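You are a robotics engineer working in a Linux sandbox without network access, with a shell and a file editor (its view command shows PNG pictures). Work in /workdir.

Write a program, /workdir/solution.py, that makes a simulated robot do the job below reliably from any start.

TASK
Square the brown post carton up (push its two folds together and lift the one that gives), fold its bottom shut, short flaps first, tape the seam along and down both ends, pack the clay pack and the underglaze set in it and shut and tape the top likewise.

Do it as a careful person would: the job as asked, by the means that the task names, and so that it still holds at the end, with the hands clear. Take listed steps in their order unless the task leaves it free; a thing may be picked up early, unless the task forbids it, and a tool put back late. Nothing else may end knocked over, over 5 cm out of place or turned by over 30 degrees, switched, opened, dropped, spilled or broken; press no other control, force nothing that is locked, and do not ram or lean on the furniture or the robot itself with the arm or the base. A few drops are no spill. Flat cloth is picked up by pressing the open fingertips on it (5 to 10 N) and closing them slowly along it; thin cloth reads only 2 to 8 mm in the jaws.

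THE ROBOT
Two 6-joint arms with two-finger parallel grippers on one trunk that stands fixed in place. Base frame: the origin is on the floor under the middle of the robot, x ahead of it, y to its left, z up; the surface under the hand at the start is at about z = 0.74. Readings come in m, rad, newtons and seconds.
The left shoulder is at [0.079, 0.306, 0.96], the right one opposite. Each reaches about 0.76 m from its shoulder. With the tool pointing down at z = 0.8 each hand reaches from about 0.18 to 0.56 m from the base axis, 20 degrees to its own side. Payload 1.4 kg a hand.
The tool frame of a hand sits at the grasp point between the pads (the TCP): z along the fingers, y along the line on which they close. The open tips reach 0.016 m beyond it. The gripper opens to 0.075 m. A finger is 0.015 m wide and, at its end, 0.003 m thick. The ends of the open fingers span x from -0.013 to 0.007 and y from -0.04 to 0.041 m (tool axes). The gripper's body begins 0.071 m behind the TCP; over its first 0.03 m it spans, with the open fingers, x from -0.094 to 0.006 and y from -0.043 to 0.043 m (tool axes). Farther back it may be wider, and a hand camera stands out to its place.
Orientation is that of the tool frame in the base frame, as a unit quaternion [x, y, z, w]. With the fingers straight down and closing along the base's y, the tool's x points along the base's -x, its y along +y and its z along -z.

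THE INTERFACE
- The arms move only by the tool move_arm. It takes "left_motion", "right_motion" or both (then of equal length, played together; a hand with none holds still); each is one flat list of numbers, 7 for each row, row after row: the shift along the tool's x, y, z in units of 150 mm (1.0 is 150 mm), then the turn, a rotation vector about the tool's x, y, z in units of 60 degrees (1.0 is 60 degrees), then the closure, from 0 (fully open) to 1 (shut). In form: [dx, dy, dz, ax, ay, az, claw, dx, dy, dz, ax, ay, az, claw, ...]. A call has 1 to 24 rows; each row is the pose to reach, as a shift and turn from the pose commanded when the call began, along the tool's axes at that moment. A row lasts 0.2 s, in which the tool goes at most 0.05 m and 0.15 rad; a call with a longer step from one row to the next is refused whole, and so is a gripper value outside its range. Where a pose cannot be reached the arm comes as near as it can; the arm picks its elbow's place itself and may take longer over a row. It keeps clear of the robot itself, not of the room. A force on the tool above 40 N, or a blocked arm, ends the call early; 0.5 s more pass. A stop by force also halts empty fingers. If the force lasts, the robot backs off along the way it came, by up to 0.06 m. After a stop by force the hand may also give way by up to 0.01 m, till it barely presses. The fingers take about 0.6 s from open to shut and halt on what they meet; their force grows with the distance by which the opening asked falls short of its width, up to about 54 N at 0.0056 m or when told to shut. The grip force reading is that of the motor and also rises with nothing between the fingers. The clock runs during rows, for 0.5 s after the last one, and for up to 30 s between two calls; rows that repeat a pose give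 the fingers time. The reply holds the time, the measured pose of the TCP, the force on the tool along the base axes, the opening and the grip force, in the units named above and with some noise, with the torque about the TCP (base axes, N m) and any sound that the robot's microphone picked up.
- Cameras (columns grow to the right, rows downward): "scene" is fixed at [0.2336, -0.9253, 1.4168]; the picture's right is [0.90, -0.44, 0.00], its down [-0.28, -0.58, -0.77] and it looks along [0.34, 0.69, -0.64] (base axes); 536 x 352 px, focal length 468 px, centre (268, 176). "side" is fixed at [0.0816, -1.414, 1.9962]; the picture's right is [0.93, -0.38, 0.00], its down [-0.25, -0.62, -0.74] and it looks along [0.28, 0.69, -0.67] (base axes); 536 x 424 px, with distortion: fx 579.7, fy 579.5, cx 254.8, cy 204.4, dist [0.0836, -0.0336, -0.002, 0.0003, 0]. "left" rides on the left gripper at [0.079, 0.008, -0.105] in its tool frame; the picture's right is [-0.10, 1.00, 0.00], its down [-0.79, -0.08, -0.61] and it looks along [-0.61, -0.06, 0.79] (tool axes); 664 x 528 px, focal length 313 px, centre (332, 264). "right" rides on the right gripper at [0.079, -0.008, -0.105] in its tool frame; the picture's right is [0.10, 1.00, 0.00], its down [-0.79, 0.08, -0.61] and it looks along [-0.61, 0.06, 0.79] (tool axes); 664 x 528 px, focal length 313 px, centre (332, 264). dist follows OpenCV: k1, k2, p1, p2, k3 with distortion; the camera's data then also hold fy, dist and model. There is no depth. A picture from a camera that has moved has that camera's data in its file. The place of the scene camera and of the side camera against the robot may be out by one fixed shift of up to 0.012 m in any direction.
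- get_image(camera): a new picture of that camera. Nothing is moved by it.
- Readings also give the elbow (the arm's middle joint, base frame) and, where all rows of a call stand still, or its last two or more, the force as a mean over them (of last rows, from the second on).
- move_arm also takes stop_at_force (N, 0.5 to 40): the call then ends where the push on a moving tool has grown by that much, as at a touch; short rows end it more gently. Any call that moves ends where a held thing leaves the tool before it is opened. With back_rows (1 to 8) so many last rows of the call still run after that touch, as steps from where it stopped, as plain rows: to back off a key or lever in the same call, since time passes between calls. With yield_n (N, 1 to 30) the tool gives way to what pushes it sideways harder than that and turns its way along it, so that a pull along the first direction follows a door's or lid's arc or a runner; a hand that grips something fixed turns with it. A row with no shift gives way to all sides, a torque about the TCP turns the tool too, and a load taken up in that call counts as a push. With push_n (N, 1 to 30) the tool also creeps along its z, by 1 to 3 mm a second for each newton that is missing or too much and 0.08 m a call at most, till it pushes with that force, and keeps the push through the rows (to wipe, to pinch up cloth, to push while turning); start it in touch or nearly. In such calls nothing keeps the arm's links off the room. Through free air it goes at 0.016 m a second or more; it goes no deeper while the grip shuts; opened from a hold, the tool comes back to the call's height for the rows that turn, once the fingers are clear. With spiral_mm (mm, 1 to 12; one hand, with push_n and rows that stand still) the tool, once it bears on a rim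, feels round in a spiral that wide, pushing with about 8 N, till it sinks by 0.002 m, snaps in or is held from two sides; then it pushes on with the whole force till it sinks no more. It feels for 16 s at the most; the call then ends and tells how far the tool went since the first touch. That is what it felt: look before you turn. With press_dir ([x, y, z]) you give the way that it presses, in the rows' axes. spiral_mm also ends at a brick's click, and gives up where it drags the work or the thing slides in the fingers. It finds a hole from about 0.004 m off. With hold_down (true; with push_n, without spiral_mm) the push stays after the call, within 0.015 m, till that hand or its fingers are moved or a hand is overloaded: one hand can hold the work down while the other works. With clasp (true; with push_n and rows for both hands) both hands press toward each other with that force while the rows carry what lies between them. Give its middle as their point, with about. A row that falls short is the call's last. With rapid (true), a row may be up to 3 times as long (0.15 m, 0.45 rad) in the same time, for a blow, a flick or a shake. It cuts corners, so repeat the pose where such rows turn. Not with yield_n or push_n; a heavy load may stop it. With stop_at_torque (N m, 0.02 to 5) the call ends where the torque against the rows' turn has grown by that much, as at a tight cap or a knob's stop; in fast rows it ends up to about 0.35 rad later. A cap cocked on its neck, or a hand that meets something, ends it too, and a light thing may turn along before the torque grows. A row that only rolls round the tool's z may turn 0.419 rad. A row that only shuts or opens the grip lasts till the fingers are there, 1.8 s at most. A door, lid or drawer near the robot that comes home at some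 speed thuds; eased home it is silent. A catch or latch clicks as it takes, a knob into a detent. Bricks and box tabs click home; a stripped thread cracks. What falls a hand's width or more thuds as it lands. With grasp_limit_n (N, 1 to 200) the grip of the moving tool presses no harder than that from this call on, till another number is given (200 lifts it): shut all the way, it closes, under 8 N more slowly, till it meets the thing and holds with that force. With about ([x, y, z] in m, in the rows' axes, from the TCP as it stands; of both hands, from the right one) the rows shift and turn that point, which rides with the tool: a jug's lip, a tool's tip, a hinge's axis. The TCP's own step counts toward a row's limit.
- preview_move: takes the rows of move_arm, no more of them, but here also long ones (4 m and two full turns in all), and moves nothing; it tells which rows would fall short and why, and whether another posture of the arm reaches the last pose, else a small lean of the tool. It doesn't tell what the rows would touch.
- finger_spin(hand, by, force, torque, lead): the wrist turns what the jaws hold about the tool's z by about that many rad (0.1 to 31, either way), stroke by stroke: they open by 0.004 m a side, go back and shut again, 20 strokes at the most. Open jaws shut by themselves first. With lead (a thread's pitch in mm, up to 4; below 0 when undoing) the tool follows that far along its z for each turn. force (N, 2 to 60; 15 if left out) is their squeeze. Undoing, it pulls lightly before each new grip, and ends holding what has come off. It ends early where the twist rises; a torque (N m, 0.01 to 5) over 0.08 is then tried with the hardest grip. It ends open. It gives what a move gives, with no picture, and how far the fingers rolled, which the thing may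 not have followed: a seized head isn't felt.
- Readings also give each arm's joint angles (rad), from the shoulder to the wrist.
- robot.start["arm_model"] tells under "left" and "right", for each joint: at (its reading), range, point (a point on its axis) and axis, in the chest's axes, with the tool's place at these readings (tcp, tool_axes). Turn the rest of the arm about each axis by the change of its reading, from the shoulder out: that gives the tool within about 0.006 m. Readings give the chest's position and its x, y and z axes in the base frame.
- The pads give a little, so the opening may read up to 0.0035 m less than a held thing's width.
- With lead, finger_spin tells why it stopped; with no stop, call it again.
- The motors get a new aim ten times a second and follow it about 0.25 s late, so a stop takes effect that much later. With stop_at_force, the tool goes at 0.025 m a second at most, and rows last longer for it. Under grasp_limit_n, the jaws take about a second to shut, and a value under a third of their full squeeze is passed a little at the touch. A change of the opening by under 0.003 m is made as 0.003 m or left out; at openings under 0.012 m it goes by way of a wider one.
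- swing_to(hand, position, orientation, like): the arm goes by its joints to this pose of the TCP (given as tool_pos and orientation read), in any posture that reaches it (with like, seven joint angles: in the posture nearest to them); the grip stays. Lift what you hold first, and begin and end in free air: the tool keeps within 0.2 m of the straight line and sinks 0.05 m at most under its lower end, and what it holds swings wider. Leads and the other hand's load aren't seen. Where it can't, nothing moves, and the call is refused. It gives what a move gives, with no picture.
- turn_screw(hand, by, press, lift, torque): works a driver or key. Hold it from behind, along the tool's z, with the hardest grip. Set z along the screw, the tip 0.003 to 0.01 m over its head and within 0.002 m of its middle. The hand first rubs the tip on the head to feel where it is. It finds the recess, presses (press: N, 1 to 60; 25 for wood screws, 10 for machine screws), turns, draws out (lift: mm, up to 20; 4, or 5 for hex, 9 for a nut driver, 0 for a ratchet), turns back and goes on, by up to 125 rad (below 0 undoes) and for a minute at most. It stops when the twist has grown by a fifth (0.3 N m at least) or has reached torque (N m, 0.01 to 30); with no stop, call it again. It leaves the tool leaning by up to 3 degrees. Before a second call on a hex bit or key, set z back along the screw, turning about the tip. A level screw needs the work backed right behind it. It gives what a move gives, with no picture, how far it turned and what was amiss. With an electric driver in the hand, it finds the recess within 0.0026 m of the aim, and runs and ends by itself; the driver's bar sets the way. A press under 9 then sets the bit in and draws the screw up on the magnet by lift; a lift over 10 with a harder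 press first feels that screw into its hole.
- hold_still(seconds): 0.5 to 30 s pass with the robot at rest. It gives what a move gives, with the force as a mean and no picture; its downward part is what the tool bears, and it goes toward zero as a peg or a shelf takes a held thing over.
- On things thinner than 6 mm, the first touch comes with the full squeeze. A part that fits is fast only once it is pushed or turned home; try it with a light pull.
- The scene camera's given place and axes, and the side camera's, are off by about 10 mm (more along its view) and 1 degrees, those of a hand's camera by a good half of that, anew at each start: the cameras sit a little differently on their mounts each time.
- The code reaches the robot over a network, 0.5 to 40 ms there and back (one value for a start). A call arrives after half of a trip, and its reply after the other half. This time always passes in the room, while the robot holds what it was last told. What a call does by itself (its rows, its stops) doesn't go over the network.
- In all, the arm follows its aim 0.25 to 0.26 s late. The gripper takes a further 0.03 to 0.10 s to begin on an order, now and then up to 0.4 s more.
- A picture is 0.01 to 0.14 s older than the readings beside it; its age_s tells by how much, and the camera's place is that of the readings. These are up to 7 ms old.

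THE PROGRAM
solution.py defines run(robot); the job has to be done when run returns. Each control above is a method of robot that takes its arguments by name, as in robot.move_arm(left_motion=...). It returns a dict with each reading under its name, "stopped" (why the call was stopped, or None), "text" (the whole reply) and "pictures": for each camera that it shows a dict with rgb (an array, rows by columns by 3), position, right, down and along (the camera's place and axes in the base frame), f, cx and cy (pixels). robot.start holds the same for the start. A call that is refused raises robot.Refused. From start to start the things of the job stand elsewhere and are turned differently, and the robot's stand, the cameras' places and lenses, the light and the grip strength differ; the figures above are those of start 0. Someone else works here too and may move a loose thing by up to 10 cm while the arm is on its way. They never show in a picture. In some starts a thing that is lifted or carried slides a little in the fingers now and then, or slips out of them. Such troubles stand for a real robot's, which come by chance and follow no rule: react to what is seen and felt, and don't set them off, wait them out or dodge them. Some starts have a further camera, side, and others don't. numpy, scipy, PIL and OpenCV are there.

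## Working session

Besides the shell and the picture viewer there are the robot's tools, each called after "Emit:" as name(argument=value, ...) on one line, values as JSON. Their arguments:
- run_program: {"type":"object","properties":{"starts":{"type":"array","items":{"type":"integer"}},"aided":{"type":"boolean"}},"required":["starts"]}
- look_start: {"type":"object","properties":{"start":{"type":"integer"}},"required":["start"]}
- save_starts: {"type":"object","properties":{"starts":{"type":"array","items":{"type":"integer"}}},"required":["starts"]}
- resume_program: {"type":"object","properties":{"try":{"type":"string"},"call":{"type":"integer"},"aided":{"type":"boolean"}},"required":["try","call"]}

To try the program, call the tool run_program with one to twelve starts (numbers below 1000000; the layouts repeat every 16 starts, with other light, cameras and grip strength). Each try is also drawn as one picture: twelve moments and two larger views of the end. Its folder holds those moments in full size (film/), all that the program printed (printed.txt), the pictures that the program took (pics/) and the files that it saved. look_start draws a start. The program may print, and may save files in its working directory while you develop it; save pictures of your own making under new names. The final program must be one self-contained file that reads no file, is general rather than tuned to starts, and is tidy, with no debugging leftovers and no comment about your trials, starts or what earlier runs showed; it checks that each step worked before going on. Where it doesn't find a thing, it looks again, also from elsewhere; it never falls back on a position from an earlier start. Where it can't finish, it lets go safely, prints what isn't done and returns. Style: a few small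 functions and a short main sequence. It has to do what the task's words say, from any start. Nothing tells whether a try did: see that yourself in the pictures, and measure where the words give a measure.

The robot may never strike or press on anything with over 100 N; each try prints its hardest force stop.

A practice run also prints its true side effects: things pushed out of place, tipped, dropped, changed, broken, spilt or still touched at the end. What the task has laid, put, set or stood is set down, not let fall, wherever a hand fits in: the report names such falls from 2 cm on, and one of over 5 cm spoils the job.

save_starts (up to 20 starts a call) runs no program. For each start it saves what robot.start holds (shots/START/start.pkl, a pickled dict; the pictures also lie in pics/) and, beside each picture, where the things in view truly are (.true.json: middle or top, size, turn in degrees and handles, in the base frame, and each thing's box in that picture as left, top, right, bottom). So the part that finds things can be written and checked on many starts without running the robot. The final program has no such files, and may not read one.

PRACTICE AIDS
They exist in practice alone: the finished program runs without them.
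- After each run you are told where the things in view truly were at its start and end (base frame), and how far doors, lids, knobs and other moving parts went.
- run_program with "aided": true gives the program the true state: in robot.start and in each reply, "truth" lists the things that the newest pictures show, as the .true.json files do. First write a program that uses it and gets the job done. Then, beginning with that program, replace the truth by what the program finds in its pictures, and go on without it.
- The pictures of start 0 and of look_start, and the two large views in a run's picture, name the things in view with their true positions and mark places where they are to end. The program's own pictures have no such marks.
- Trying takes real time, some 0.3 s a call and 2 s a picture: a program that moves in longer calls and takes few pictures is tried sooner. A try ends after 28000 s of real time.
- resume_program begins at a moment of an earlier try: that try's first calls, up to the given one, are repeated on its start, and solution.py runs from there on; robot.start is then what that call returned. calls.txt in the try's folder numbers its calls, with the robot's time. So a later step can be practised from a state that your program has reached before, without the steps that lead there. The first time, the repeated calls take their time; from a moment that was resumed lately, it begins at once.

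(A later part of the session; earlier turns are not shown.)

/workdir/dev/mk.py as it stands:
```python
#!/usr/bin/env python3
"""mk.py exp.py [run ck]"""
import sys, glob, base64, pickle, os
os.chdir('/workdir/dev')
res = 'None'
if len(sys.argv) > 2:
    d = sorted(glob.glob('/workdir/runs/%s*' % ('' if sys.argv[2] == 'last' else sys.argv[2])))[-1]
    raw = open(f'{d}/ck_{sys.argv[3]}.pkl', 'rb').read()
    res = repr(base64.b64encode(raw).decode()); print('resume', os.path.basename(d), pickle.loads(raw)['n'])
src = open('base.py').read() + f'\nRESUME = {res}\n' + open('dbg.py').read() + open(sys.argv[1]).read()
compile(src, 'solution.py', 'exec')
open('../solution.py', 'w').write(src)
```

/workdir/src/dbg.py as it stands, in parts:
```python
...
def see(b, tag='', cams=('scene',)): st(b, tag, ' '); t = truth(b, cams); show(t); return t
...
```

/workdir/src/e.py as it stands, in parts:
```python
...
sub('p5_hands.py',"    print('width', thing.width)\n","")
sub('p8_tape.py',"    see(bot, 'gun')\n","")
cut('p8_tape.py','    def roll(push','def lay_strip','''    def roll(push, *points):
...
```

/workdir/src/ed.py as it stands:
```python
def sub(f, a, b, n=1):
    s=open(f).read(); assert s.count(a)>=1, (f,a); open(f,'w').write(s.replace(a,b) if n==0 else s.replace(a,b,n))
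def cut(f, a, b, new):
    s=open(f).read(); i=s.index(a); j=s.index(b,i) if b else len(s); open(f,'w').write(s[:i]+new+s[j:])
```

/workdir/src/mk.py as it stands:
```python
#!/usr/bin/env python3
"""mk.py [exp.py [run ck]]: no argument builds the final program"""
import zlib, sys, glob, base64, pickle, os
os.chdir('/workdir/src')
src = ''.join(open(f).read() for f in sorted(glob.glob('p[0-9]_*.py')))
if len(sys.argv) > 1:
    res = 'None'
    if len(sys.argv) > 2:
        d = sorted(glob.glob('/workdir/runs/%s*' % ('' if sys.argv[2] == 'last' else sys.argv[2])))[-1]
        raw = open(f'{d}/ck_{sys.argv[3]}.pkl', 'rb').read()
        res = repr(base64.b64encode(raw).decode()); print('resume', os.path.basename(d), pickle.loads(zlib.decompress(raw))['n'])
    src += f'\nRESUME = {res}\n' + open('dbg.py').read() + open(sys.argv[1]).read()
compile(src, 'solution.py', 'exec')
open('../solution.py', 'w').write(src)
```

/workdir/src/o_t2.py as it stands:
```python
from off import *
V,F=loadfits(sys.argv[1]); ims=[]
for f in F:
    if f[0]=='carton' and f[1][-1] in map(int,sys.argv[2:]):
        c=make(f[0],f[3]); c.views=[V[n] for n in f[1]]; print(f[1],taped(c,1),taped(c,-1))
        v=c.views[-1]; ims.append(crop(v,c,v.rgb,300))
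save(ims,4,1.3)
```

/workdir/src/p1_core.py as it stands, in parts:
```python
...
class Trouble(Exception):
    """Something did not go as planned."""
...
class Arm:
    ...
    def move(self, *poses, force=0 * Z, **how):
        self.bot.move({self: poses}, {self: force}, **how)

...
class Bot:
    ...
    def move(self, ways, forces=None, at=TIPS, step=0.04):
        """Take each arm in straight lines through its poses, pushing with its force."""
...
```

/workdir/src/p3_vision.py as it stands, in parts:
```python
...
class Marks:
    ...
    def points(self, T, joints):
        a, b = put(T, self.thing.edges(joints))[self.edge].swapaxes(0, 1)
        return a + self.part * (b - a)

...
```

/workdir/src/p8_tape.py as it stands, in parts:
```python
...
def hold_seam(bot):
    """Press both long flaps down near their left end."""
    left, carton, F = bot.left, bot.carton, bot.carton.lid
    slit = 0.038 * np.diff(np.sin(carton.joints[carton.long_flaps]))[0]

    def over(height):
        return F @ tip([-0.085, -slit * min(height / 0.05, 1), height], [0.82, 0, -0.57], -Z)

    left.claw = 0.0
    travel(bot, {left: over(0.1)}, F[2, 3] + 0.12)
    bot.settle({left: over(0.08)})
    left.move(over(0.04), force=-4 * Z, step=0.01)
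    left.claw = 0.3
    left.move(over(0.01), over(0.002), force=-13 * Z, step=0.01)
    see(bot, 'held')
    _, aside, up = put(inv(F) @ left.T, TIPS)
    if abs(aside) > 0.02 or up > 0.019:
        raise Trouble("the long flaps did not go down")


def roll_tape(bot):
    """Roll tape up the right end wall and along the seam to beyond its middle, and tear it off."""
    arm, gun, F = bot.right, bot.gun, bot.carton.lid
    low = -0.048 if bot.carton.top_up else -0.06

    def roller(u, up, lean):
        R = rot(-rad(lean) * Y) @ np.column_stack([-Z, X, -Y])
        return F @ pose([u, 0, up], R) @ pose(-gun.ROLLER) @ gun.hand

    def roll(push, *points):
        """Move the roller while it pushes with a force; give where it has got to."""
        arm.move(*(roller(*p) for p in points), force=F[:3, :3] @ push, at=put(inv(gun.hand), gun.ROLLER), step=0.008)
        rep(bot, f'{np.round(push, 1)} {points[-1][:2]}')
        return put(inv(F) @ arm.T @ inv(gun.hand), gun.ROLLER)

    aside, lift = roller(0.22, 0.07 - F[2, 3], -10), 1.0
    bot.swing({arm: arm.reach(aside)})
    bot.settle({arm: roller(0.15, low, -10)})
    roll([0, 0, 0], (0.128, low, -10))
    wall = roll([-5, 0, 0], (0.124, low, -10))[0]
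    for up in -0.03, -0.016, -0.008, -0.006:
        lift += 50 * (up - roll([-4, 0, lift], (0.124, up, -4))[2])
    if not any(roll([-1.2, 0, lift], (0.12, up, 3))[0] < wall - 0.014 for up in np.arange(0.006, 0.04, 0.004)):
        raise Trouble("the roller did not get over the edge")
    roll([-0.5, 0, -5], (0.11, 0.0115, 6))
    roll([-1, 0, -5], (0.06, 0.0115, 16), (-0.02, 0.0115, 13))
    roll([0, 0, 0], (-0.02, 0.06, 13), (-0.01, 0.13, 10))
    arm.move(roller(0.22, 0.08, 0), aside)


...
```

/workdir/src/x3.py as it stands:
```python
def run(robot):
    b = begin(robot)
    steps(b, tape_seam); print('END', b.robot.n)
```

```bash
cd /workdir/src; cat ed.py; python3 - <<'E'
from ed import *
sub('p8_tape.py', """    if not any(roll([-1.2, 0, lift], (0.12, up, 3))[0] < wall - 0.014 for up in np.arange(0.006, 0.04, 0.004)):
        raise Trouble("the roller did not get over the edge")
    roll([-0.5, 0, -5], (0.11, 0.0115, 6))
""", """    roll([-1, 0, lift], (wall + 0.003, 0.013, 3))
    roll([-0.5, 0, -5], (wall - 0.006, 0.0115, 6))
""")
sub('p8_tape.py', "-10), 1.0", "-10), 0.3")
E
python3 mk.py x3.py 061_start5 one
```

```text
def sub(f, a, b, n=1):
    s=open(f).read(); assert s.count(a)>=1, (f,a); open(f,'w').write(s.replace(a,b) if n==0 else s.replace(a,b,n))
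def cut(f, a, b, new):
    s=open(f).read(); i=s.index(a); j=s.index(b,i) if b else len(s); open(f,'w').write(s[:i]+new+s[j:])
resume 061_start5 230
```

Emit:
resume_program(try="061_start5", call=230, aided=true)

```text
start 5: the program ran to its end; ended at 801 s after 327 calls; force stops 0; side effects: none; picture: runs/067_start5/film.png
truly, at the start (base frame, m): brown post carton middle [0.422, -0.138, 0.742], turned -101.0 degrees; clay pack middle [0.401, 0.082, 0.757], turned 168.0 degrees; brown post carton inside top [0.378, -0.129, 0.818], turned -101.0 degrees; underglaze set middle [0.43, 0.246, 0.758], turned 173.0 degrees; brown post carton front bottom flap middle [0.334, -0.121, 0.742], turned to 0.0 degrees (shut 90.0, open 0.0); brown post carton left bottom flap middle [0.345, -0.087, 0.748], turned to 0.0 degrees (shut 90.0, open 0.0); brown post carton back bottom flap middle [0.305, -0.268, 0.751], turned to 0.0 degrees (shut 90.0, open 0.0); brown post carton right bottom flap middle [0.303, -0.303, 0.744], turned to -0.0 degrees (shut 90.0, open 0.0); brown post carton left wall middle [0.428, -0.103, 0.748], turned to 2.0 degrees (shut 90.0, open 0.0); brown post carton back wall middle [0.393, -0.285, 0.751], turned to 178.0 degrees (shut 90.0, open 0.0); brown post carton right wall middle [0.386, -0.32, 0.744], turned to 2.0 degrees (shut 90.0, open 0.0); brown post carton left top flap middle [0.512, -0.12, 0.748], turned to 0.0 degrees (shut 90.0, open 0.0); brown post carton front top flap middle [0.509, -0.155, 0.742], turned to 0.0 degrees (shut 90.0, open 0.0); brown post carton back top flap middle [0.48, -0.302, 0.751], turned to 0.0 degrees (shut 90.0, open 0.0); brown post carton right top flap middle [0.469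, -0.336, 0.744], turned to -0.0 degrees (shut 90.0, open 0.0)
truly, at the end (base frame, m): brown post carton middle [0.512, -0.022, 0.866], turned 81.0 degrees; clay pack middle [0.359, 0.301, 0.757], turned 180.0 degrees; brown post carton inside top [0.436, -0.01, 0.911], turned 81.0 degrees; underglaze set middle [0.499, 0.301, 0.758], turned -180.0 degrees; brown post carton left bottom flap middle [0.424, -0.083, 0.913], turned to 89.7 degrees (shut 90.0, open 0.0); brown post carton left wall middle [0.418, -0.121, 0.866], turned to 90.3 degrees (shut 90.0, open 0.0); brown post carton right bottom flap middle [0.447, 0.062, 0.913], turned to 89.7 degrees (shut 90.0, open 0.0); brown post carton right wall middle [0.453, 0.1, 0.866], turned to 90.3 degrees (shut 90.0, open 0.0); brown post carton back bottom flap middle [0.397, -0.005, 0.918], turned to 89.0 degrees (shut 90.0, open 0.0); brown post carton back wall middle [0.36, 0.001, 0.866], turned to 89.7 degrees (shut 90.0, open 0.0); brown post carton left top flap middle [0.418, -0.121, 0.782], turned to -0.0 degrees (shut 90.0, open 0.0); brown post carton front bottom flap middle [0.474, -0.016, 0.917], turned to 90.0 degrees (shut 90.0, open 0.0); brown post carton right top flap middle [0.453, 0.1, 0.782], turned to -0.0 degrees (shut 90.0, open 0.0); brown post carton back top flap middle [0.36, 0.001, 0.778], turned to -0.2 degrees (shut 90.0, open 0.0); red tape gun middle [0.465, -0.539, 0.786], turned 79.0 degrees
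truly, parts that move: brown post carton front bottom flap turns from 90 (shut) to 0 (open) degrees: 0 at the start, 0 to 90.3 on the way, 90 at the end; brown post carton left bottom flap turns from 90 (shut) to 0 (open) degrees: 0 at the start, 0 to 90.3 on the way, 89.7 at the end; brown post carton back bottom flap turns from 90 (shut) to 0 (open) degrees: 0 at the start, 0 to 90.3 on the way, 89 at the end; brown post carton right bottom flap turns from 90 (shut) to 0 (open) degrees: -0 at the start, -0 to 90.2 on the way, 89.7 at the end; brown post carton left wall turns from 90 (shut) to 0 (open) degrees: 2 at the start, 2 to 90.6 on the way, 90.3 at the end; brown post carton back wall turns from 90 (shut) to 0 (open) degrees: 178 at the start, 89.4 to 178 on the way, 89.7 at the end; brown post carton right wall turns from 90 (shut) to 0 (open) degrees: 2 at the start, 2 to 90.6 on the way, 90.3 at the end; brown post carton left top flap turns from 90 (shut) to 0 (open) degrees: 0 at the start, 0 to 0 on the way, -0 at the end
taping: stopped in row 5 (right hand): the held thing left the tool; the commanded pose is now the measured one
END 557
```

```bash
cd /workdir; cat runs/067*/log.txt | cut -c1-150 | sed 's/bb=90 fb=90 lb=90 rb=90//' | grep -v '^fit.*tape g'
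```

```text
CK short 230 t 0
held L [450  64 177] F[ 1 -1 16] R [ 282 -501  310] F[ 1 -1  0]   lw=90 | [0.367, -0.017, 0.866] y-90 t90 
[0 0 0] (0.128, -0.06) roller [128  -3 -64] F [-2. -1. -6.] gun err [ 6.  0. -6.]   lw=90 | [0.367, -0.017, 0.866] y-90 t90 
[-5  0  0] (0.124, -0.06) roller [108  -3 -56] F [-0. -5. -5.] gun err [ 7.  4. -5.]   lw=90 | [0.367, -0.013, 0.87] y-90 t90 
[-4.   0.   0.3] (0.124, -0.03) roller [106   0 -26] F [-2. -6. -6.] gun err [ 6.  3. -7.]   lw=90 | [0.367, -0.011, 0.871] y-9
[-4.   0.   0.1] (0.124, -0.016) roller [106   1 -11] F [-1. -4. -6.] gun err [ 7.  3. -6.]   lw=90 | [0.367, -0.011, 0.871] y-
[-4.   0.  -0.1] (0.124, -0.008) roller [105  -1  -8] F [-1. -3. -4.] gun err [ 7.  3. -7.]   lw=90 | [0.367, -0.011, 0.871] y-
[-4.   0.  -0.2] (0.124, -0.006) roller [105  -1  -7] F [-0. -3. -5.] gun err [ 6.  3. -7.]   lw=90 | [0.367, -0.011, 0.871] y-
[-1.   0.  -0.1] (np.float64(0.1109657736245702), 0.013) roller [93  1 11] F [-1. -1. -6.] gun err [ 8. -0. -7.]   lw=90 | [0.3
NOTE 303 heard: rip
[-0.5  0.  -5. ] (np.float64(0.1019657736245702), 0.0115) roller [97 -7  3] F [-0. -1. -1.] gun err [ 8. -1. -7.]   lw=90 | [0.
NOTE 305 heard: rip, rip, rip
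[-1  0 -5] (-0.02, 0.0115) roller [-33  -5   2] F [-2. -4. -4.] gun err [ 8.  1. -8.]   lw=90 | [0.367, -0.017, 0.866] y-90 t90
NOTE 307 heard: snap
[0 0 0] (-0.01, 0.13) roller [-15  18 132] F [3. 4. 1.] gun err [11. -3. -7.]   lw=90 | [0.367, -0.017, 0.866] y-90 t90 
fit 326 carton 1 f0.96 s0.62 [450 -22 127] y-90 err [ 7 -5  1] y -90.0 [90 94 90 93 90  0  0  0  0]
    true  lw=90 | [0.367, -0.017, 0.866] y-90 t90 
CK short_326 326 t 493
held L [445  81 173] F[ 0  5 18] R [ 279 -500  308] F[-1  1 -1]   bt=5 ft=-3 lw=90 | [0.373, -0.019, 0.866] y-90 t90 
[0 0 0] (0.128, -0.06) roller [130  -3 -64] F [-2. -1. -6.] gun err [ 7.  0. -3.]   bt=5 ft=-3 lw=90 | [0.373, -0.02, 0.866] y-
[-5  0  0] (0.124, -0.06) roller [116  -3 -59] F [-2. -6. -6.] gun err [ 6.  3. -1.]   bt=5 ft=-3 lw=90 | [0.373, -0.02, 0.866]
NOTE 362 heard: rip
[-4.   0.   0.3] (0.124, -0.03) roller [117  -2 -32] F [-2. -6. -6.] gun err [ 7.  3. -3.]   bt=5 ft=-3 lw=90 | [0.373, -0.02, 
NOTE 364 heard: rip
[-4.   0.   0.4] (0.124, -0.016) roller [117   1 -16] F [-2. -4. -7.] gun err [ 6.  3. -3.]   bt=5 ft=-3 lw=90 | [0.373, -0.02,
[-4.   0.   0.4] (0.124, -0.008) roller [116   0  -9] F [-2. -4. -6.] gun err [ 6.  4. -3.]   bt=5 ft=-3 lw=90 | [0.373, -0.02,
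[-4.   0.   0.5] (0.124, -0.006) roller [84  3 12] F [-0.  1. -4.] gun err [ 7. -1. -3.]   bt=5 ft=-3 lw=90 | [0.373, -0.02, 0.
[-1.   0.  -0.4] (np.float64(0.1194441631823842), 0.013) roller [105  -3  10] F [-2. -1. -7.] gun err [ 7.  0. -4.]   bt=5 ft=-
[-0.5  0.  -5. ] (np.float64(0.11044416318238419), 0.0115) roller [121 -36 -27] F [-1. -1. -5.] gun err [ 7.  0. -3.]   bt=5 ft
NOTE 374 heard: snap
[-1  0 -5] (-0.02, 0.0115) roller [-20  -9   6] F [-2. -4. -2.] gun err [ 9. -2. -5.]   bt=5 ft=-3 lw=90 | [0.374, -0.02, 0.866
NOTE 376 heard: snap
[0 0 0] (-0.01, 0.13) roller [-15  16 135] F [2. 4. 1.] gun err [10. -2. -4.]   bt=5 ft=-3 lw=90 | [0.374, -0.02, 0.866] y-90 t
fit 396 carton 1 f0.96 s0.64 [451 -23 127] y-90 err [ 5 -2  1] y -90.0 [90 92 90 92 90  0  0  0  0]
    true  lw=90 | [0.37, -0.021, 0.866] y-90 t90 
CK strip00 396 t 585
fit 412 carton 1 f0.95 s0.59 [449 -10 127] y-4 err [ 8 -6  1] y -4.0 [90 92 90 92 90  0  0  0  0]
    true  lw=90 | [0.436, -0.081, 0.866] y-4 t90 
fit 429 carton 1 f0.95 s0.63 [440 -12 127] y82 err [ 6 -4  1] y 81.0 [90 92 90 92 90  0  0  0  0]
    true  lw=90 | [0.51, -0.019, 0.866] y81 t90 
CK short_429 429 t 628
held L [450  91 174] F[ 1  6 18] R [ 279 -499  310] F[-1  2  0]   ft=3 lw=90 | [0.515, -0.02, 0.866] y81 t90 
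[0 0 0] (0.128, -0.06) roller [131  -4 -65] F [-2. -1. -4.] gun err [ 7. -0. -4.]   lw=90 | [0.514, -0.02, 0.866] y81 t90 
[-5  0  0] (0.124, -0.06) roller [114  -3 -62] F [-4. -6. -6.] gun err [ 7.  5. -4.]   lw=90 | [0.514, -0.02, 0.866] y81 t90 
NOTE 461 heard: rip
[-4.   0.   0.3] (0.124, -0.03) roller [115  -2 -31] F [-2. -5. -6.] gun err [ 7.  4. -5.]   lw=90 | [0.514, -0.02, 0.866] y81 
NOTE 463 heard: rip
[-4.   0.   0.4] (0.124, -0.016) roller [116   2 -17] F [-2. -4. -8.] gun err [ 8.  3. -5.]   lw=90 | [0.514, -0.02, 0.866] y81
[-4.   0.   0.4] (0.124, -0.008) roller [114   4  -5] F [-2. -5. -4.] gun err [ 7.  3. -5.]   lw=90 | [0.514, -0.02, 0.866] y81
NOTE 467 heard: rip
[-4.   0.   0.3] (0.124, -0.006) roller [73  2 16] F [ 0. -1. -5.] gun err [ 8. -0. -4.]   lw=90 | [0.514, -0.02, 0.866] y81 t9
[-1.   0.  -0.8] (np.float64(0.11721459316044912), 0.013) roller [102  -4   9] F [-1. -2. -6.] gun err [ 8. -0. -6.]   lw=90 | 
[-0.5  0.  -5. ] (np.float64(0.10821459316044911), 0.0115) roller [121 -29 -23] F [ 0. -1. -5.] gun err [ 7. -1. -5.]   lw=90 |
NOTE 473 heard: snap, rip
[-1  0 -5] (-0.02, 0.0115) roller [-33  -3   5] F [-1. -5. -4.] gun err [ 9.  1. -7.]   lw=90 | [0.514, -0.02, 0.866] y81 t90 
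NOTE 475 heard: snap
[0 0 0] (-0.01, 0.13) roller [-18  27 127] F [ 0.  1. -4.] gun err [11. -3. -7.]   lw=90 | [0.514, -0.021, 0.866] y81 t90 
fit 495 carton 1 f0.96 s0.65 [441 -14 127] y81 err [ 3 -5  1] y 81.0 [89 91 90 91 90  0  0  0  0]
    true bb=89 fb=90 lb=90 rb=90 lw=90 | [0.513, -0.021, 0.866] y81 t90 
CK short_495 495 t 715
held L [455  90 173] F[ 0  6 16] R [ 277 -498  308] F[-1  1 -1]  bb=89 fb=90 lb=90 rb=90 lw=90 | [0.512, -0.021, 0.866] y81 t90 
[0 0 0] (0.128, -0.06) roller [128  -4 -66] F [-2. -2. -7.] gun err [ 8.  1. -4.]  bb=89 fb=90 lb=90 rb=90 lw=90 | [0.512, -0.021, 0.866] y81 t90 
[-5  0  0] (0.124, -0.06) roller [114  -3 -63] F [-2. -6. -4.] gun err [ 7.  4. -5.]  bb=89 fb=90 lb=90 rb=90 lw=90 | [0.512, -0.021, 0.866] y81 t90 
NOTE 527 heard: rip
[-4.   0.   0.3] (0.124, -0.03) roller [115   0 -31] F [-2. -6. -7.] gun err [ 8.  3. -5.]  bb=89 fb=90 lb=90 rb=90 lw=90 | [0.512, -0.021, 0.866] y81
[-4.   0.   0.4] (0.124, -0.016) roller [114   1 -15] F [-3. -5. -7.] gun err [ 8.  4. -4.]  bb=89 fb=90 lb=90 rb=90 lw=90 | [0.512, -0.021, 0.866] y8
NOTE 531 heard: rip
[-4.   0.   0.3] (0.124, -0.008) roller [114   2  -7] F [-2. -4. -5.] gun err [ 7.  4. -6.]  bb=89 fb=90 lb=90 rb=90 lw=90 | [0.512, -0.021, 0.866] y8
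[-4.   0.   0.2] (0.124, -0.006) roller [71  4 17] F [-1. -1. -4.] gun err [ 8.  1. -5.]  bb=89 fb=90 lb=90 rb=90 lw=90 | [0.512, -0.021, 0.866] y81 t
NOTE 535 heard: rip
[-1.   0.  -0.9] (np.float64(0.11710790793368618), 0.013) roller [101  -5   7] F [-2. -2. -6.] gun err [ 8.  0. -5.]  bb=89 fb=90 lb=90 rb=90 lw=90 | 
NOTE 537 heard: rip
[-0.5  0.  -5. ] (np.float64(0.10810790793368617), 0.0115) roller [100  -5   6] F [-1. -2. -2.] gun err [ 9. -0. -6.]  bb=89 fb=90 lb=90 rb=90 lw=90 |
NOTE 539 heard: rip, rip, rip
[-1  0 -5] (-0.02, 0.0115) roller [-36  -3   5] F [-2. -5. -4.] gun err [ 9. -0. -6.]  bb=89 fb=90 lb=90 rb=90 lw=90 | [0.512, -0.021, 0.866] y81 t90 
NOTE 541 heard: snap
[0 0 0] (-0.01, 0.13) roller [-19  29 134] F [-1. -1. -5.] gun err [12. -3. -6.]  bb=89 fb=90 lb=90 rb=90 lw=90 | [0.512, -0.021, 0.866] y81 t90 
NOTE 546 stopped in row 5 (right hand): the held thing left the tool; the commanded pose is now the measured one
taping: stopped in row 5 (right hand): the held thing left the tool; the commanded pose is now the measured one
fit 557 carton 1 f0.96 s0.67 [441 -15 127] y82 err [ 4 -4  1] y 81.0 [89 90 90 91 90  0  0  0  0]
    true bb=89 fb=90 lb=90 rb=90 lw=90 | [0.512, -0.022, 0.866] y81 t90 
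CK strip01 557 t 801
CK tape_seam 557 t 801
END 557
```

```bash
cd /workdir/src; python3 o_t2.py 067_start5 326 396 495 557
```

```text
[325, 326] False False
[395, 396] True False
[494, 495] False True
[556, 557] True True
(390, 1560, 3)
```

View /workdir/v/a.png

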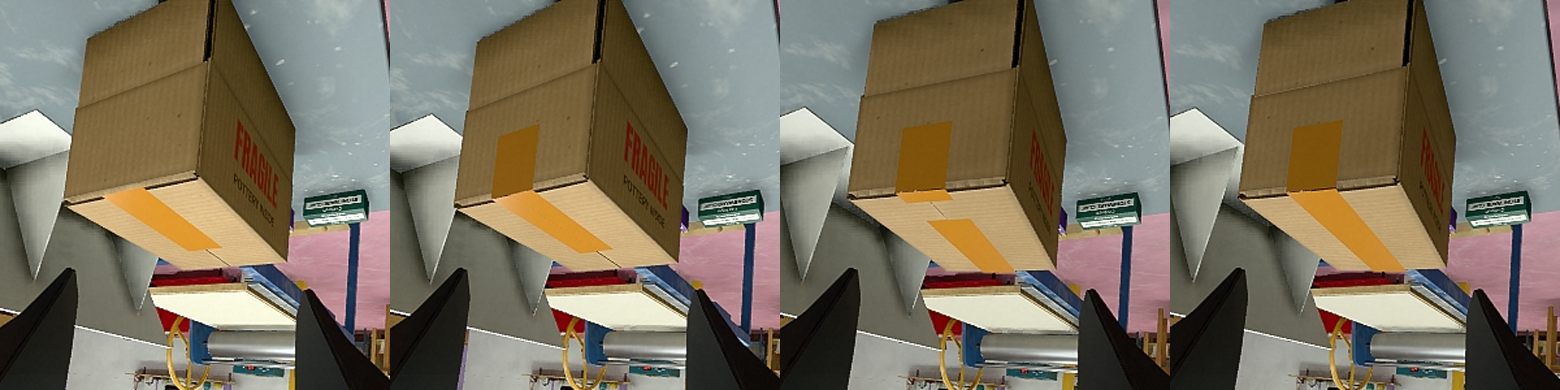

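```bash
cd /workdir/src; python3 - <<'E'
from ed import *
cut('p8_tape.py', "    for up in -0.03, -0.016", "    roll([-1, 0, -5], (0.06", """    for up in -0.035, -0.022, -0.015:
        lift += 50 * (up - roll([-5, 0, lift], (0.124, up, -4))[2])
    roll([-1, 0, 0], (wall + 0.006, 0.0, 0), (wall - 0.006, 0.013, 3))
    roll([-1, 0, -5], (wall - 0.008, 0.0115, 6))
""")
sub('p8_tape.py', """    see(bot, 'held')
""", """    left.move(over(0.002), force=F[:3, :3] @ [3.5, 0, -13])
    see(bot, 'held')
""")
sub('p8_tape.py', "points[-1][:2]}", "np.round(points[-1][:2], 3)}")
E
python3 mk.py x3.py 061_start5 one
```

```text
resume 061_start5 230
```

Emit:
resume_program(try="061_start5", call=230, aided=true)

```text
start 5: the program ran to its end; ended at 802 s after 323 calls; force stops 0; side effects: none; picture: runs/068_start5/film.png
truly, at the start (base frame, m): brown post carton middle [0.422, -0.138, 0.742], turned -101.0 degrees; clay pack middle [0.401, 0.082, 0.757], turned 168.0 degrees; brown post carton inside top [0.378, -0.129, 0.818], turned -101.0 degrees; underglaze set middle [0.43, 0.246, 0.758], turned 173.0 degrees; brown post carton front bottom flap middle [0.334, -0.121, 0.742], turned to 0.0 degrees (shut 90.0, open 0.0); brown post carton left bottom flap middle [0.345, -0.087, 0.748], turned to 0.0 degrees (shut 90.0, open 0.0); brown post carton back bottom flap middle [0.305, -0.268, 0.751], turned to 0.0 degrees (shut 90.0, open 0.0); brown post carton right bottom flap middle [0.303, -0.303, 0.744], turned to -0.0 degrees (shut 90.0, open 0.0); brown post carton left wall middle [0.428, -0.103, 0.748], turned to 2.0 degrees (shut 90.0, open 0.0); brown post carton back wall middle [0.393, -0.285, 0.751], turned to 178.0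 degrees (shut 90.0, open 0.0); brown post carton right wall middle [0.386, -0.32, 0.744], turned to 2.0 degrees (shut 90.0, open 0.0); brown post carton left top flap middle [0.512, -0.12, 0.748], turned to 0.0 degrees (shut 90.0, open 0.0); brown post carton front top flap middle [0.509, -0.155, 0.742], turned to 0.0 degrees (shut 90.0, open 0.0); brown post carton back top flap middle [0.48, -0.302, 0.751], turned to 0.0 degrees (shut 90.0, open 0.0); brown post carton right top flap middle [0.469, -0.336, 0.744], turned to -0.0 degrees (shut 90.0, open 0.0)
truly, at the end (base frame, m): brown post carton middle [0.508, -0.063, 0.866], turned 83.0 degrees; clay pack middle [0.359, 0.301, 0.757], turned 180.0 degrees; brown post carton inside top [0.432, -0.054, 0.911], turned 83.0 degrees; underglaze set middle [0.499, 0.301, 0.758], turned -180.0 degrees; brown post carton left bottom flap middle [0.422, -0.127, 0.913], turned to 89.8 degrees (shut 90.0, open 0.0); brown post carton left wall middle [0.417, -0.165, 0.866], turned to 90.3 degrees (shut 90.0, open 0.0); brown post carton right bottom flap middle [0.442, 0.019, 0.913], turned to 89.8 degrees (shut 90.0, open 0.0); brown post carton back bottom flap middle [0.393, -0.049, 0.918], turned to 88.8 degrees (shut 90.0, open 0.0); brown post carton right wall middle [0.446, 0.057, 0.866], turned to 90.3 degrees (shut 90.0, open 0.0); brown post carton back wall middle [0.356, -0.044, 0.866], turned to 89.7 degrees (shut 90.0, open 0.0); brown post carton left top flap middle [0.417, -0.165, 0.782], turned to -0.0 degrees (shut 90.0, open 0.0); brown post carton front bottom flap middle [0.47, -0.059, 0.917], turned to 90.1 degrees (shut 90.0, open 0.0); brown post carton right top flap middle [0.446, 0.057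, 0.782], turned to -0.0 degrees (shut 90.0, open 0.0); brown post carton back top flap middle [0.355, -0.044, 0.778], turned to -0.5 degrees (shut 90.0, open 0.0); red tape gun middle [0.467, -0.469, 0.769], turned 48.0 degrees; brown post carton front top flap middle [0.507, -0.063, 0.778], turned to 1.1 degrees (shut 90.0, open 0.0)
truly, parts that move: brown post carton front bottom flap turns from 90 (shut) to 0 (open) degrees: 0 at the start, 0 to 90.4 on the way, 90.1 at the end; brown post carton left bottom flap turns from 90 (shut) to 0 (open) degrees: 0 at the start, 0 to 91.2 on the way, 89.8 at the end; brown post carton back bottom flap turns from 90 (shut) to 0 (open) degrees: 0 at the start, 0 to 90.3 on the way, 88.8 at the end; brown post carton right bottom flap turns from 90 (shut) to 0 (open) degrees: -0 at the start, -0 to 91.6 on the way, 89.8 at the end; brown post carton left wall turns from 90 (shut) to 0 (open) degrees: 2 at the start, 2 to 90.6 on the way, 90.3 at the end; brown post carton back wall turns from 90 (shut) to 0 (open) degrees: 178 at the start, 89.4 to 178 on the way, 89.7 at the end; brown post carton right wall turns from 90 (shut) to 0 (open) degrees: 2 at the start, 2 to 90.6 on the way, 90.3 at the end; brown post carton left top flap turns from 90 (shut) to 0 (open) degrees: 0 at the start, 0 to 0 on the way, -0 at the end
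taping: stopped in row 3 (right hand): the arm was blocked; the commanded pose is now the measured one
END 553
```

```bash
cd /workdir; cat runs/068*/log.txt | cut -c1-150 | sed 's/bb=90 fb=90 lb=90 rb=90//' | grep -v '^fit.*tape g'
```

```text
CK short 230 t 0
held L [443  54 178] F[-1  0  9] R [ 279 -502  313] F[2 0 1]   lw=90 | [0.368, -0.017, 0.866] y-90 t90 
[0 0 0] [ 0.128 -0.06 ] roller [129  -3 -64] F [-2. -1. -6.] gun err [ 6.  1. -6.]   lw=90 | [0.368, -0.017, 0.866] y-90 t90 
[-5  0  0] [ 0.124 -0.06 ] roller [108  -1 -55] F [ 0. -5. -5.] gun err [ 6.  4. -5.]   lw=90 | [0.368, -0.013, 0.87] y-90 t90 
NOTE 288 heard: rip
[-5.   0.   0.3] [ 0.124 -0.035] roller [100   3 -31] F [-2. -5. -7.] gun err [ 5.  3. -7.]   lw=90 | [0.369, -0.006, 0.875] y-
[-5.   0.   0.1] [ 0.124 -0.022] roller [ 98   3 -16] F [-1. -4. -6.] gun err [ 6.  3. -6.]   lw=90 | [0.369, -0.006, 0.875] y-
NOTE 292 heard: rip
[-5.   0.  -0.2] [ 0.124 -0.015] roller [98  1 -8] F [-2. -5. -6.] gun err [ 6.  3. -5.]   lw=90 | [0.369, -0.006, 0.875] y-90 
[-1  0  0] [0.102 0.013] roller [86  2 14] F [-2. -1. -7.] gun err [ 7. -0. -7.]   lw=90 | [0.369, -0.017, 0.866] y-90 t90 
NOTE 296 heard: rip
[-1  0 -5] [0.1   0.012] roller [88 -6  4] F [-1. -1. -2.] gun err [ 7. -0. -7.]   lw=90 | [0.369, -0.017, 0.866] y-90 t90 
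NOTE 298 heard: rip, rip, rip
[-1  0 -5] [-0.02   0.012] roller [-30  -3   3] F [-1. -2. -2.] gun err [ 7.  0. -8.]   lw=90 | [0.369, -0.017, 0.866] y-90 t90
NOTE 300 heard: snap
[0 0 0] [-0.01  0.13] roller [-14  17 131] F [-2. -2. -8.] gun err [11. -3. -8.]   lw=90 | [0.369, -0.017, 0.866] y-90 t90 
fit 319 carton 1 f0.95 s0.66 [450 -19 127] y-89 err [ 4 -3  1] y -90.0 [90 93 90 92 90  0  0  0  0]
    true  lw=90 | [0.369, -0.017, 0.866] y-90 t90 
CK strip00 319 t 488
fit 336 carton 1 f0.95 s0.54 [448 -10 127] y-4 err [ 7 -5  1] y -4.0 [90 93 90 92 90  0  0  0  0]
    true  lw=90 | [0.436, -0.081, 0.866] y-4 t90 
fit 353 carton 1 f0.96 s0.64 [441 -15 127] y82 err [ 5 -7  1] y 82.0 [90 93 90 92 90  0  0  0  0]
    true  lw=90 | [0.512, -0.018, 0.866] y82 t90 
CK short_353 353 t 532
held L [449  75 173] F[ 1  4 14] R [ 278 -499  308] F[ 0  1 -1]  bb=90 fb=90 lb=91 rb=91 lw=90 | [0.512, -0.034, 0.866] y82 t90 
[0 0 0] [ 0.128 -0.06 ] roller [134  -2 -66] F [-3. -2. -7.] gun err [-5.  2. -2.]  bb=90 fb=90 lb=90 rb=91 lw=90 | [0.512, -0.035, 0.866] y82 t90 
[-5  0  0] [ 0.124 -0.06 ] roller [127  -3 -64] F [-1. -7. -5.] gun err [-5.  6. -2.]  bb=90 fb=90 lb=90 rb=91 lw=90 | [0.512, -0.035, 0.866] y82 t90 
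[-5.   0.   0.3] [ 0.124 -0.035] roller [126  -4 -41] F [-3. -8. -7.] gun err [-5.  6. -3.]  bb=90 fb=90 lb=90 rb=91 lw=90 | [0.512, -0.035, 0.866] y8
[-5.   0.   0.6] [ 0.124 -0.022] roller [126  -3 -27] F [-2. -7. -6.] gun err [-4.  7. -3.]  bb=90 fb=90 lb=90 rb=91 lw=90 | [0.512, -0.035, 0.866] y8
[-5.   0.   0.9] [ 0.124 -0.015] roller [125  -2 -20] F [-1. -6. -6.] gun err [-4.  7. -2.]  bb=90 fb=90 lb=90 rb=91 lw=90 | [0.512, -0.035, 0.867] y8
[-1  0  0] [0.121 0.013] roller [103   0  14] F [-2. -3. -6.] gun err [-4.  1. -3.]  bb=90 fb=90 lb=90 rb=91 lw=90 | [0.512, -0.035, 0.866] y82 t90 
[-1  0 -5] [0.119 0.012] roller [104  -4   7] F [-1. -2. -2.] gun err [-4.  0. -4.]  bb=90 fb=90 lb=90 rb=91 lw=90 | [0.511, -0.035, 0.866] y82 t90 
[-1  0 -5] [-0.02   0.012] roller [-37  -3   6] F [-0. -2. -2.] gun err [-4.  3. -5.]  bb=90 fb=90 lb=90 rb=91 lw=90 | [0.511, -0.035, 0.866] y82 t90 
[0 0 0] [-0.01  0.13] roller [-16  25 136] F [-2. -3. -6.] gun err [-0. -3. -6.]  bb=90 fb=90 lb=90 rb=91 lw=90 | [0.511, -0.035, 0.866] y82 t90 
fit 421 carton 1 f0.96 s0.65 [440 -29 127] y83 err [ 4 -3  1] y 82.0 [90 91 90 93 90  0  0  0  0]
    true  lw=90 | [0.511, -0.035, 0.866] y82 t90 
CK short_421 421 t 624
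held L [446  62 174] F[ 4  4 13] R [ 279 -500  310] F[-1  1 -1]  bb=90 fb=90 lb=91 rb=92 lw=90 | [0.507, -0.047, 0.866] y82 t90 
[0 0 0] [ 0.128 -0.06 ] roller [134  -5 -69] F [-1. -1. -5.] gun err [ 6. -0. -2.]  bb=89 fb=90 lb=90 rb=92 lw=90 | [0.507, -0.047, 0.866] y82 t90 
[-5  0  0] [ 0.124 -0.06 ] roller [126  -5 -69] F [-2. -7. -6.] gun err [ 7.  5. -2.]  bb=89 fb=90 lb=90 rb=92 lw=90 | [0.507, -0.047, 0.866] y82 t90 
NOTE 460 heard: rip
[-5.   0.   0.3] [ 0.124 -0.035] roller [125  -4 -42] F [-3. -7. -8.] gun err [ 6.  5. -2.]  bb=89 fb=90 lb=90 rb=92 lw=90 | [0.507, -0.047, 0.866] y8
NOTE 462 heard: snap
NOTE 462 stopped in row 3 (right hand): the arm was blocked; the commanded pose is now the measured one
taping: stopped in row 3 (right hand): the arm was blocked; the commanded pose is now the measured one
fit 487 carton 1 f0.96 s0.62 [436 -41 127] y82 err [ 5 -3  1] y 82.0 [90 91 90 92 90  0  0  0  0]
    true bb=89 fb=90 lb=90 rb=90 lw=90 | [0.507, -0.048, 0.866] y82 t90 
CK short_487 487 t 711
held L [446  47 174] F[ 0  5 12] R [ 279 -499  309] F[ 0  3 -1]  bb=89 fb=90 lb=90 rb=90 lw=90 | [0.508, -0.063, 0.866] y83 t90 
[0 0 0] [ 0.128 -0.06 ] roller [135  -3 -66] F [-1. -2. -5.] gun err [ 6.  1. -5.]  bb=89 fb=90 lb=90 rb=90 lw=90 | [0.508, -0.063, 0.866] y83 t90 
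[-5  0  0] [ 0.124 -0.06 ] roller [127  -3 -64] F [-3. -7. -5.] gun err [ 6.  5. -5.]  bb=89 fb=90 lb=90 rb=90 lw=90 | [0.508, -0.063, 0.866] y83 t90 
NOTE 521 heard: rip
[-5.   0.   0.3] [ 0.124 -0.035] roller [127  -5 -40] F [-3. -8. -7.] gun err [ 6.  5. -5.]  bb=89 fb=90 lb=90 rb=90 lw=90 | [0.508, -0.063, 0.866] y8
[-5.   0.   0.6] [ 0.124 -0.022] roller [127  -4 -27] F [-2. -6. -6.] gun err [ 6.  5. -5.]  bb=89 fb=90 lb=90 rb=90 lw=90 | [0.508, -0.063, 0.867] y8
NOTE 525 heard: rip
[-5.   0.   0.8] [ 0.124 -0.015] roller [126  -2 -18] F [-2. -7. -8.] gun err [ 6.  6. -5.]  bb=89 fb=90 lb=90 rb=90 lw=90 | [0.508, -0.062, 0.867] y8
[-1  0  0] [0.121 0.013] roller [103   2  15] F [-1. -2. -7.] gun err [ 6.  0. -6.]  bb=89 fb=90 lb=90 rb=90 lw=90 | [0.508, -0.063, 0.866] y83 t90 
NOTE 529 heard: rip
[-1  0 -5] [0.119 0.012] roller [105  -6   6] F [-1. -2. -1.] gun err [ 7.  0. -6.]  bb=89 fb=90 lb=90 rb=90 lw=90 | [0.508, -0.063, 0.866] y83 t90 
NOTE 531 heard: rip, rip, rip, rip
[-1  0 -5] [-0.02   0.012] roller [-37  -4   5] F [-1. -4. -4.] gun err [ 8.  0. -8.]  bb=89 fb=90 lb=90 rb=90 lw=90 | [0.508, -0.063, 0.866] y83 t90 
NOTE 533 heard: snap
[0 0 0] [-0.01  0.13] roller [-16  18 135] F [ 2.  3. -3.] gun err [ 9. -2. -6.]  bb=89 fb=90 lb=90 rb=90 lw=90 | [0.508, -0.063, 0.866] y83 t90 
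fit 553 carton 1 f0.96 s0.61 [437 -56 127] y83 err [ 5 -3  1] y 83.0 [90 92 90 83 90  0  0  0  0]
    true bb=89 fb=90 lb=90 rb=90 lw=90 | [0.508, -0.063, 0.866] y83 t90 
CK strip01 553 t 802
CK tape_seam 553 t 802
END 553
```

```bash
cd /workdir; sed -n '/^class View/,/^def survey/p' src/p2_cal.py | head -60; ls runs/068_start5/pics | sed -n 1,200p | tr '\n' ' ' | cut -c1-1500; grep -n '^fit.*tape g' runs/068*/log.txt
```

```text
class View:
    """A picture from a hand camera."""

    def __init__(self, arm):
        picture = arm.bot.robot.get_image(camera=arm.name)["pictures"][arm.name]
        self.arm, self.read, self.rgb = arm, arm.read, picture["rgb"]
        self.C = arm.camera(arm.read)
        self.f, self.centre = picture["f"], np.array([picture["cx"], picture["cy"]]) - 0.5
        free = cv2.fillPoly(np.ones(self.rgb.shape[:2], np.uint8), [FINGERS if arm.claw == 0 else cv2.convexHull(FINGERS)], 0)
        self.free = free[:, ::-arm.side].copy()
        r, g, b = np.log(cv2.GaussianBlur(self.rgb.astype(np.float32), (0, 0), 0.7) + 25).transpose(2, 0, 1)
        self.tone = np.dstack([r - b, 2 * g - r - b, 0.2 * (r + g + b)])

    def project(self, points):
        p = (points - self.C[:3, 3]) @ self.C[:3, :3]
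        return p[..., :2] / np.maximum(p[..., 2:], 0.01) * self.f + self.centre

    def mask(self, colour):
        """Where the picture has a colour, given by its hue and saturation against the table's grey."""
        balanced = cv2.blur(self.rgb, (3, 3)) / self.arm.grey
        hue, strength, light = cv2.split(cv2.cvtColor(balanced.astype(np.float32), cv2.COLOR_RGB2HSV))
        first, span, weakest, strongest, darkest = colour
        found = ((hue - first) % 360 <= span) & (strength >= weakest) & (strength <= strongest) & (light > darkest)
        return cv2.medianBlur(found.astype(np.uint8), 3)


def features(view):
    """Rays and descriptors of the picture's features."""
    points, looks = cv2.SIFT_create(1500, contrastThreshold=0.03).detectAndCompute(view.rgb, view.free)
    xy = (np.array([p.pt for p in points]) - 0.25 - view.centre) / view.f
    return np.c_[xy, np.ones(len(xy))], np.sqrt(looks / looks.sum(1, keepdims=True))


def matches(views):
    """Rows of the numbers of two views from one camera, and of two rays that show the same point."""
    found, rows = [features(view) for view in views], [np.zeros((0, 8))]
    for a, b in combinations(range(len(views)), 2):
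        if views[a].arm is views[b].arm:
            unlike = 1 - found[a][1] @ found[b][1].T
            best, second = np.partition(unlike, 1)[:, :2].T
            clear = best < 0.6 * second
            p, q = found[a][0][clear], found[b][0][unlike.argmin(1)[clear]]
            if len(p) >= 15:
                _, agree = cv2.findEssentialMat(p[:, :2], q[:, :2], np.eye(3), cv2.USAC_MAGSAC, 0.999, 0.003)
                if agree is not None and agree.sum() >= 15:
                    k = np.flatnonzero(agree)[::agree.sum() // 50 + 1]
                    rows.append(np.c_[np.tile([a, b], (len(k), 1)), unit(p[k]), unit(q[k])])
    return np.vstack(rows)


def solve(misses, x, weights, widths, tight=np.ones_like):
    """Least squares that keeps x small and heeds a miss the less the farther it lies beyond each step's width."""
    y = misses(x)
    J = np.array([(misses(x + 1e-4 * e) - y) / 1e-4 for e in np.eye(len(x))]).T
    for width in widths:
        r, k = misses(x), tight(x)
        w = weights / (1 + (r / width)**2)
        x = x - np.linalg.solve(J.T @ (w[:, None] * J) + np.diag(k), J.T @ (w * r) + k * x)
    return x

267_right.json 267_right.png 269_right.json 269_right.png 273_right.json 273_right.png 293_right.json 293_right.png 304_scene.json 304_scene.png 308_right.json 308_right.png 325_scene.json 325_scene.png 327_scene.json 327_scene.png 329_scene.json 329_scene.png 331_scene.json 331_scene.png 333_scene.json 333_scene.png 335_scene.json 335_scene.png 337_scene.json 337_scene.png 339_scene.json 339_scene.png 341_scene.json 341_scene.png 359_left.json 359_left.png 360_right.json 360_right.png 377_left.json 377_left.png 378_right.json 378_right.png 394_left.json 394_left.png 395_right.json 395_right.png 398_right.json 398_right.png 409_scene.json 409_scene.png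 413_right.json 413_right.png 429_scene.json 429_scene.png 431_scene.json 431_scene.png 433_scene.json 433_scene.png 435_scene.json 435_scene.png 437_scene.json 437_scene.png 439_scene.json 439_scene.png 441_scene.json 441_scene.png 443_scene.json 443_scene.png 445_scene.json 445_scene.png 464_left.json 464_left.png 465_right.json 465_right.png 467_right.json 467_right.png 478_scene.json 478_scene.png 482_right.json 482_right.png 501_scene.json 501_scene.png 503_scene.json 503_scene.png 505_scene.json 505_scene.png 531_left.json 531_left.png 532_right.json 532_right.png 534_right.json 534_right.png 543_scene.json 543_scene.png 547_right.json 547_right.png 563_scene.json 563_scene.png 565_scene.json 565_scene.png 567_scene.json 567_scene.png 569_scene.json 569_scene.png 571_scene.json 571_scene.png 573_scene.json 573_scene.png 57
2:fit 232 tape g 1 f0.86 s0.62 [ 468 -497   29] y6 err [ 8 -5  0] y 7.0 
3:fit 236 tape g 1 f0.97 s0.66 [ 470 -498   25] y6 err [10 -6 -4] y 7.0 
4:fit 255 tape g 1 f0.89 s0.65 [ 465 -482   29] y47 err [ 7 -4  0] y 46.0 
6:fit 269 tape g 1 f0.98 s0.71 [ 466 -480   25] y46 err [ 8 -2 -4] y 46.0 
29:fit 355 tape g 1 f0.88 s0.65 [ 463 -482   29] y48 err [ 7 -3  0] y 47.0 
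31:fit 370 tape g 1 f0.98 s0.66 [ 463 -482   24] y47 err [ 7 -3 -5] y 47.0 
44:fit 423 tape g 1 f0.90 s0.65 [ 467 -479   29] y48 err [ 6 -4  0] y 46.0 
46:fit 438 tape g 1 f0.97 s0.72 [ 469 -477   27] y47 err [ 8 -2 -2] y 46.0 
57:fit 489 tape g 1 f0.90 s0.63 [ 475 -474   29] y47 err [ 6 -4  0] y 46.0 
59:fit 502 tape g 1 f0.97 s0.69 [ 477 -472   28] y46 err [ 8 -2 -1] y 46.0 
```

```bash
cd /workdir; python3 - <<'E'
import cv2, numpy as np, json
d='runs/068_start5/pics/'
ims=[]
for n in (325,429,441,501):
    im=cv2.imread(d+f'{n}_scene.png'); ims.append(cv2.resize(im[0:260,110:430],None,fx=1.25,fy=1.25,interpolation=cv2.INTER_CUBIC))
cv2.imwrite('v/a.png',np.hstack(ims))
E
grep -n "50[0-9]" runs/068_start5/calls.txt | sed -n 1,12p | cut -c1-160
```

```text
329:329 500.8 s move_arm
330:330 502.1 s move_arm
331:331 503.5 s move_arm
332:332 504.9 s move_arm
333:333 506.4 s move_arm
500:500 731.2 s move_arm
501:501 732.5 s move_arm
502:502 732.5 s get_image
503:503 733.6 s move_arm
504:504 734.3 s move_arm
505:505 735.1 s move_arm
506:506 736.4 s move_arm
```

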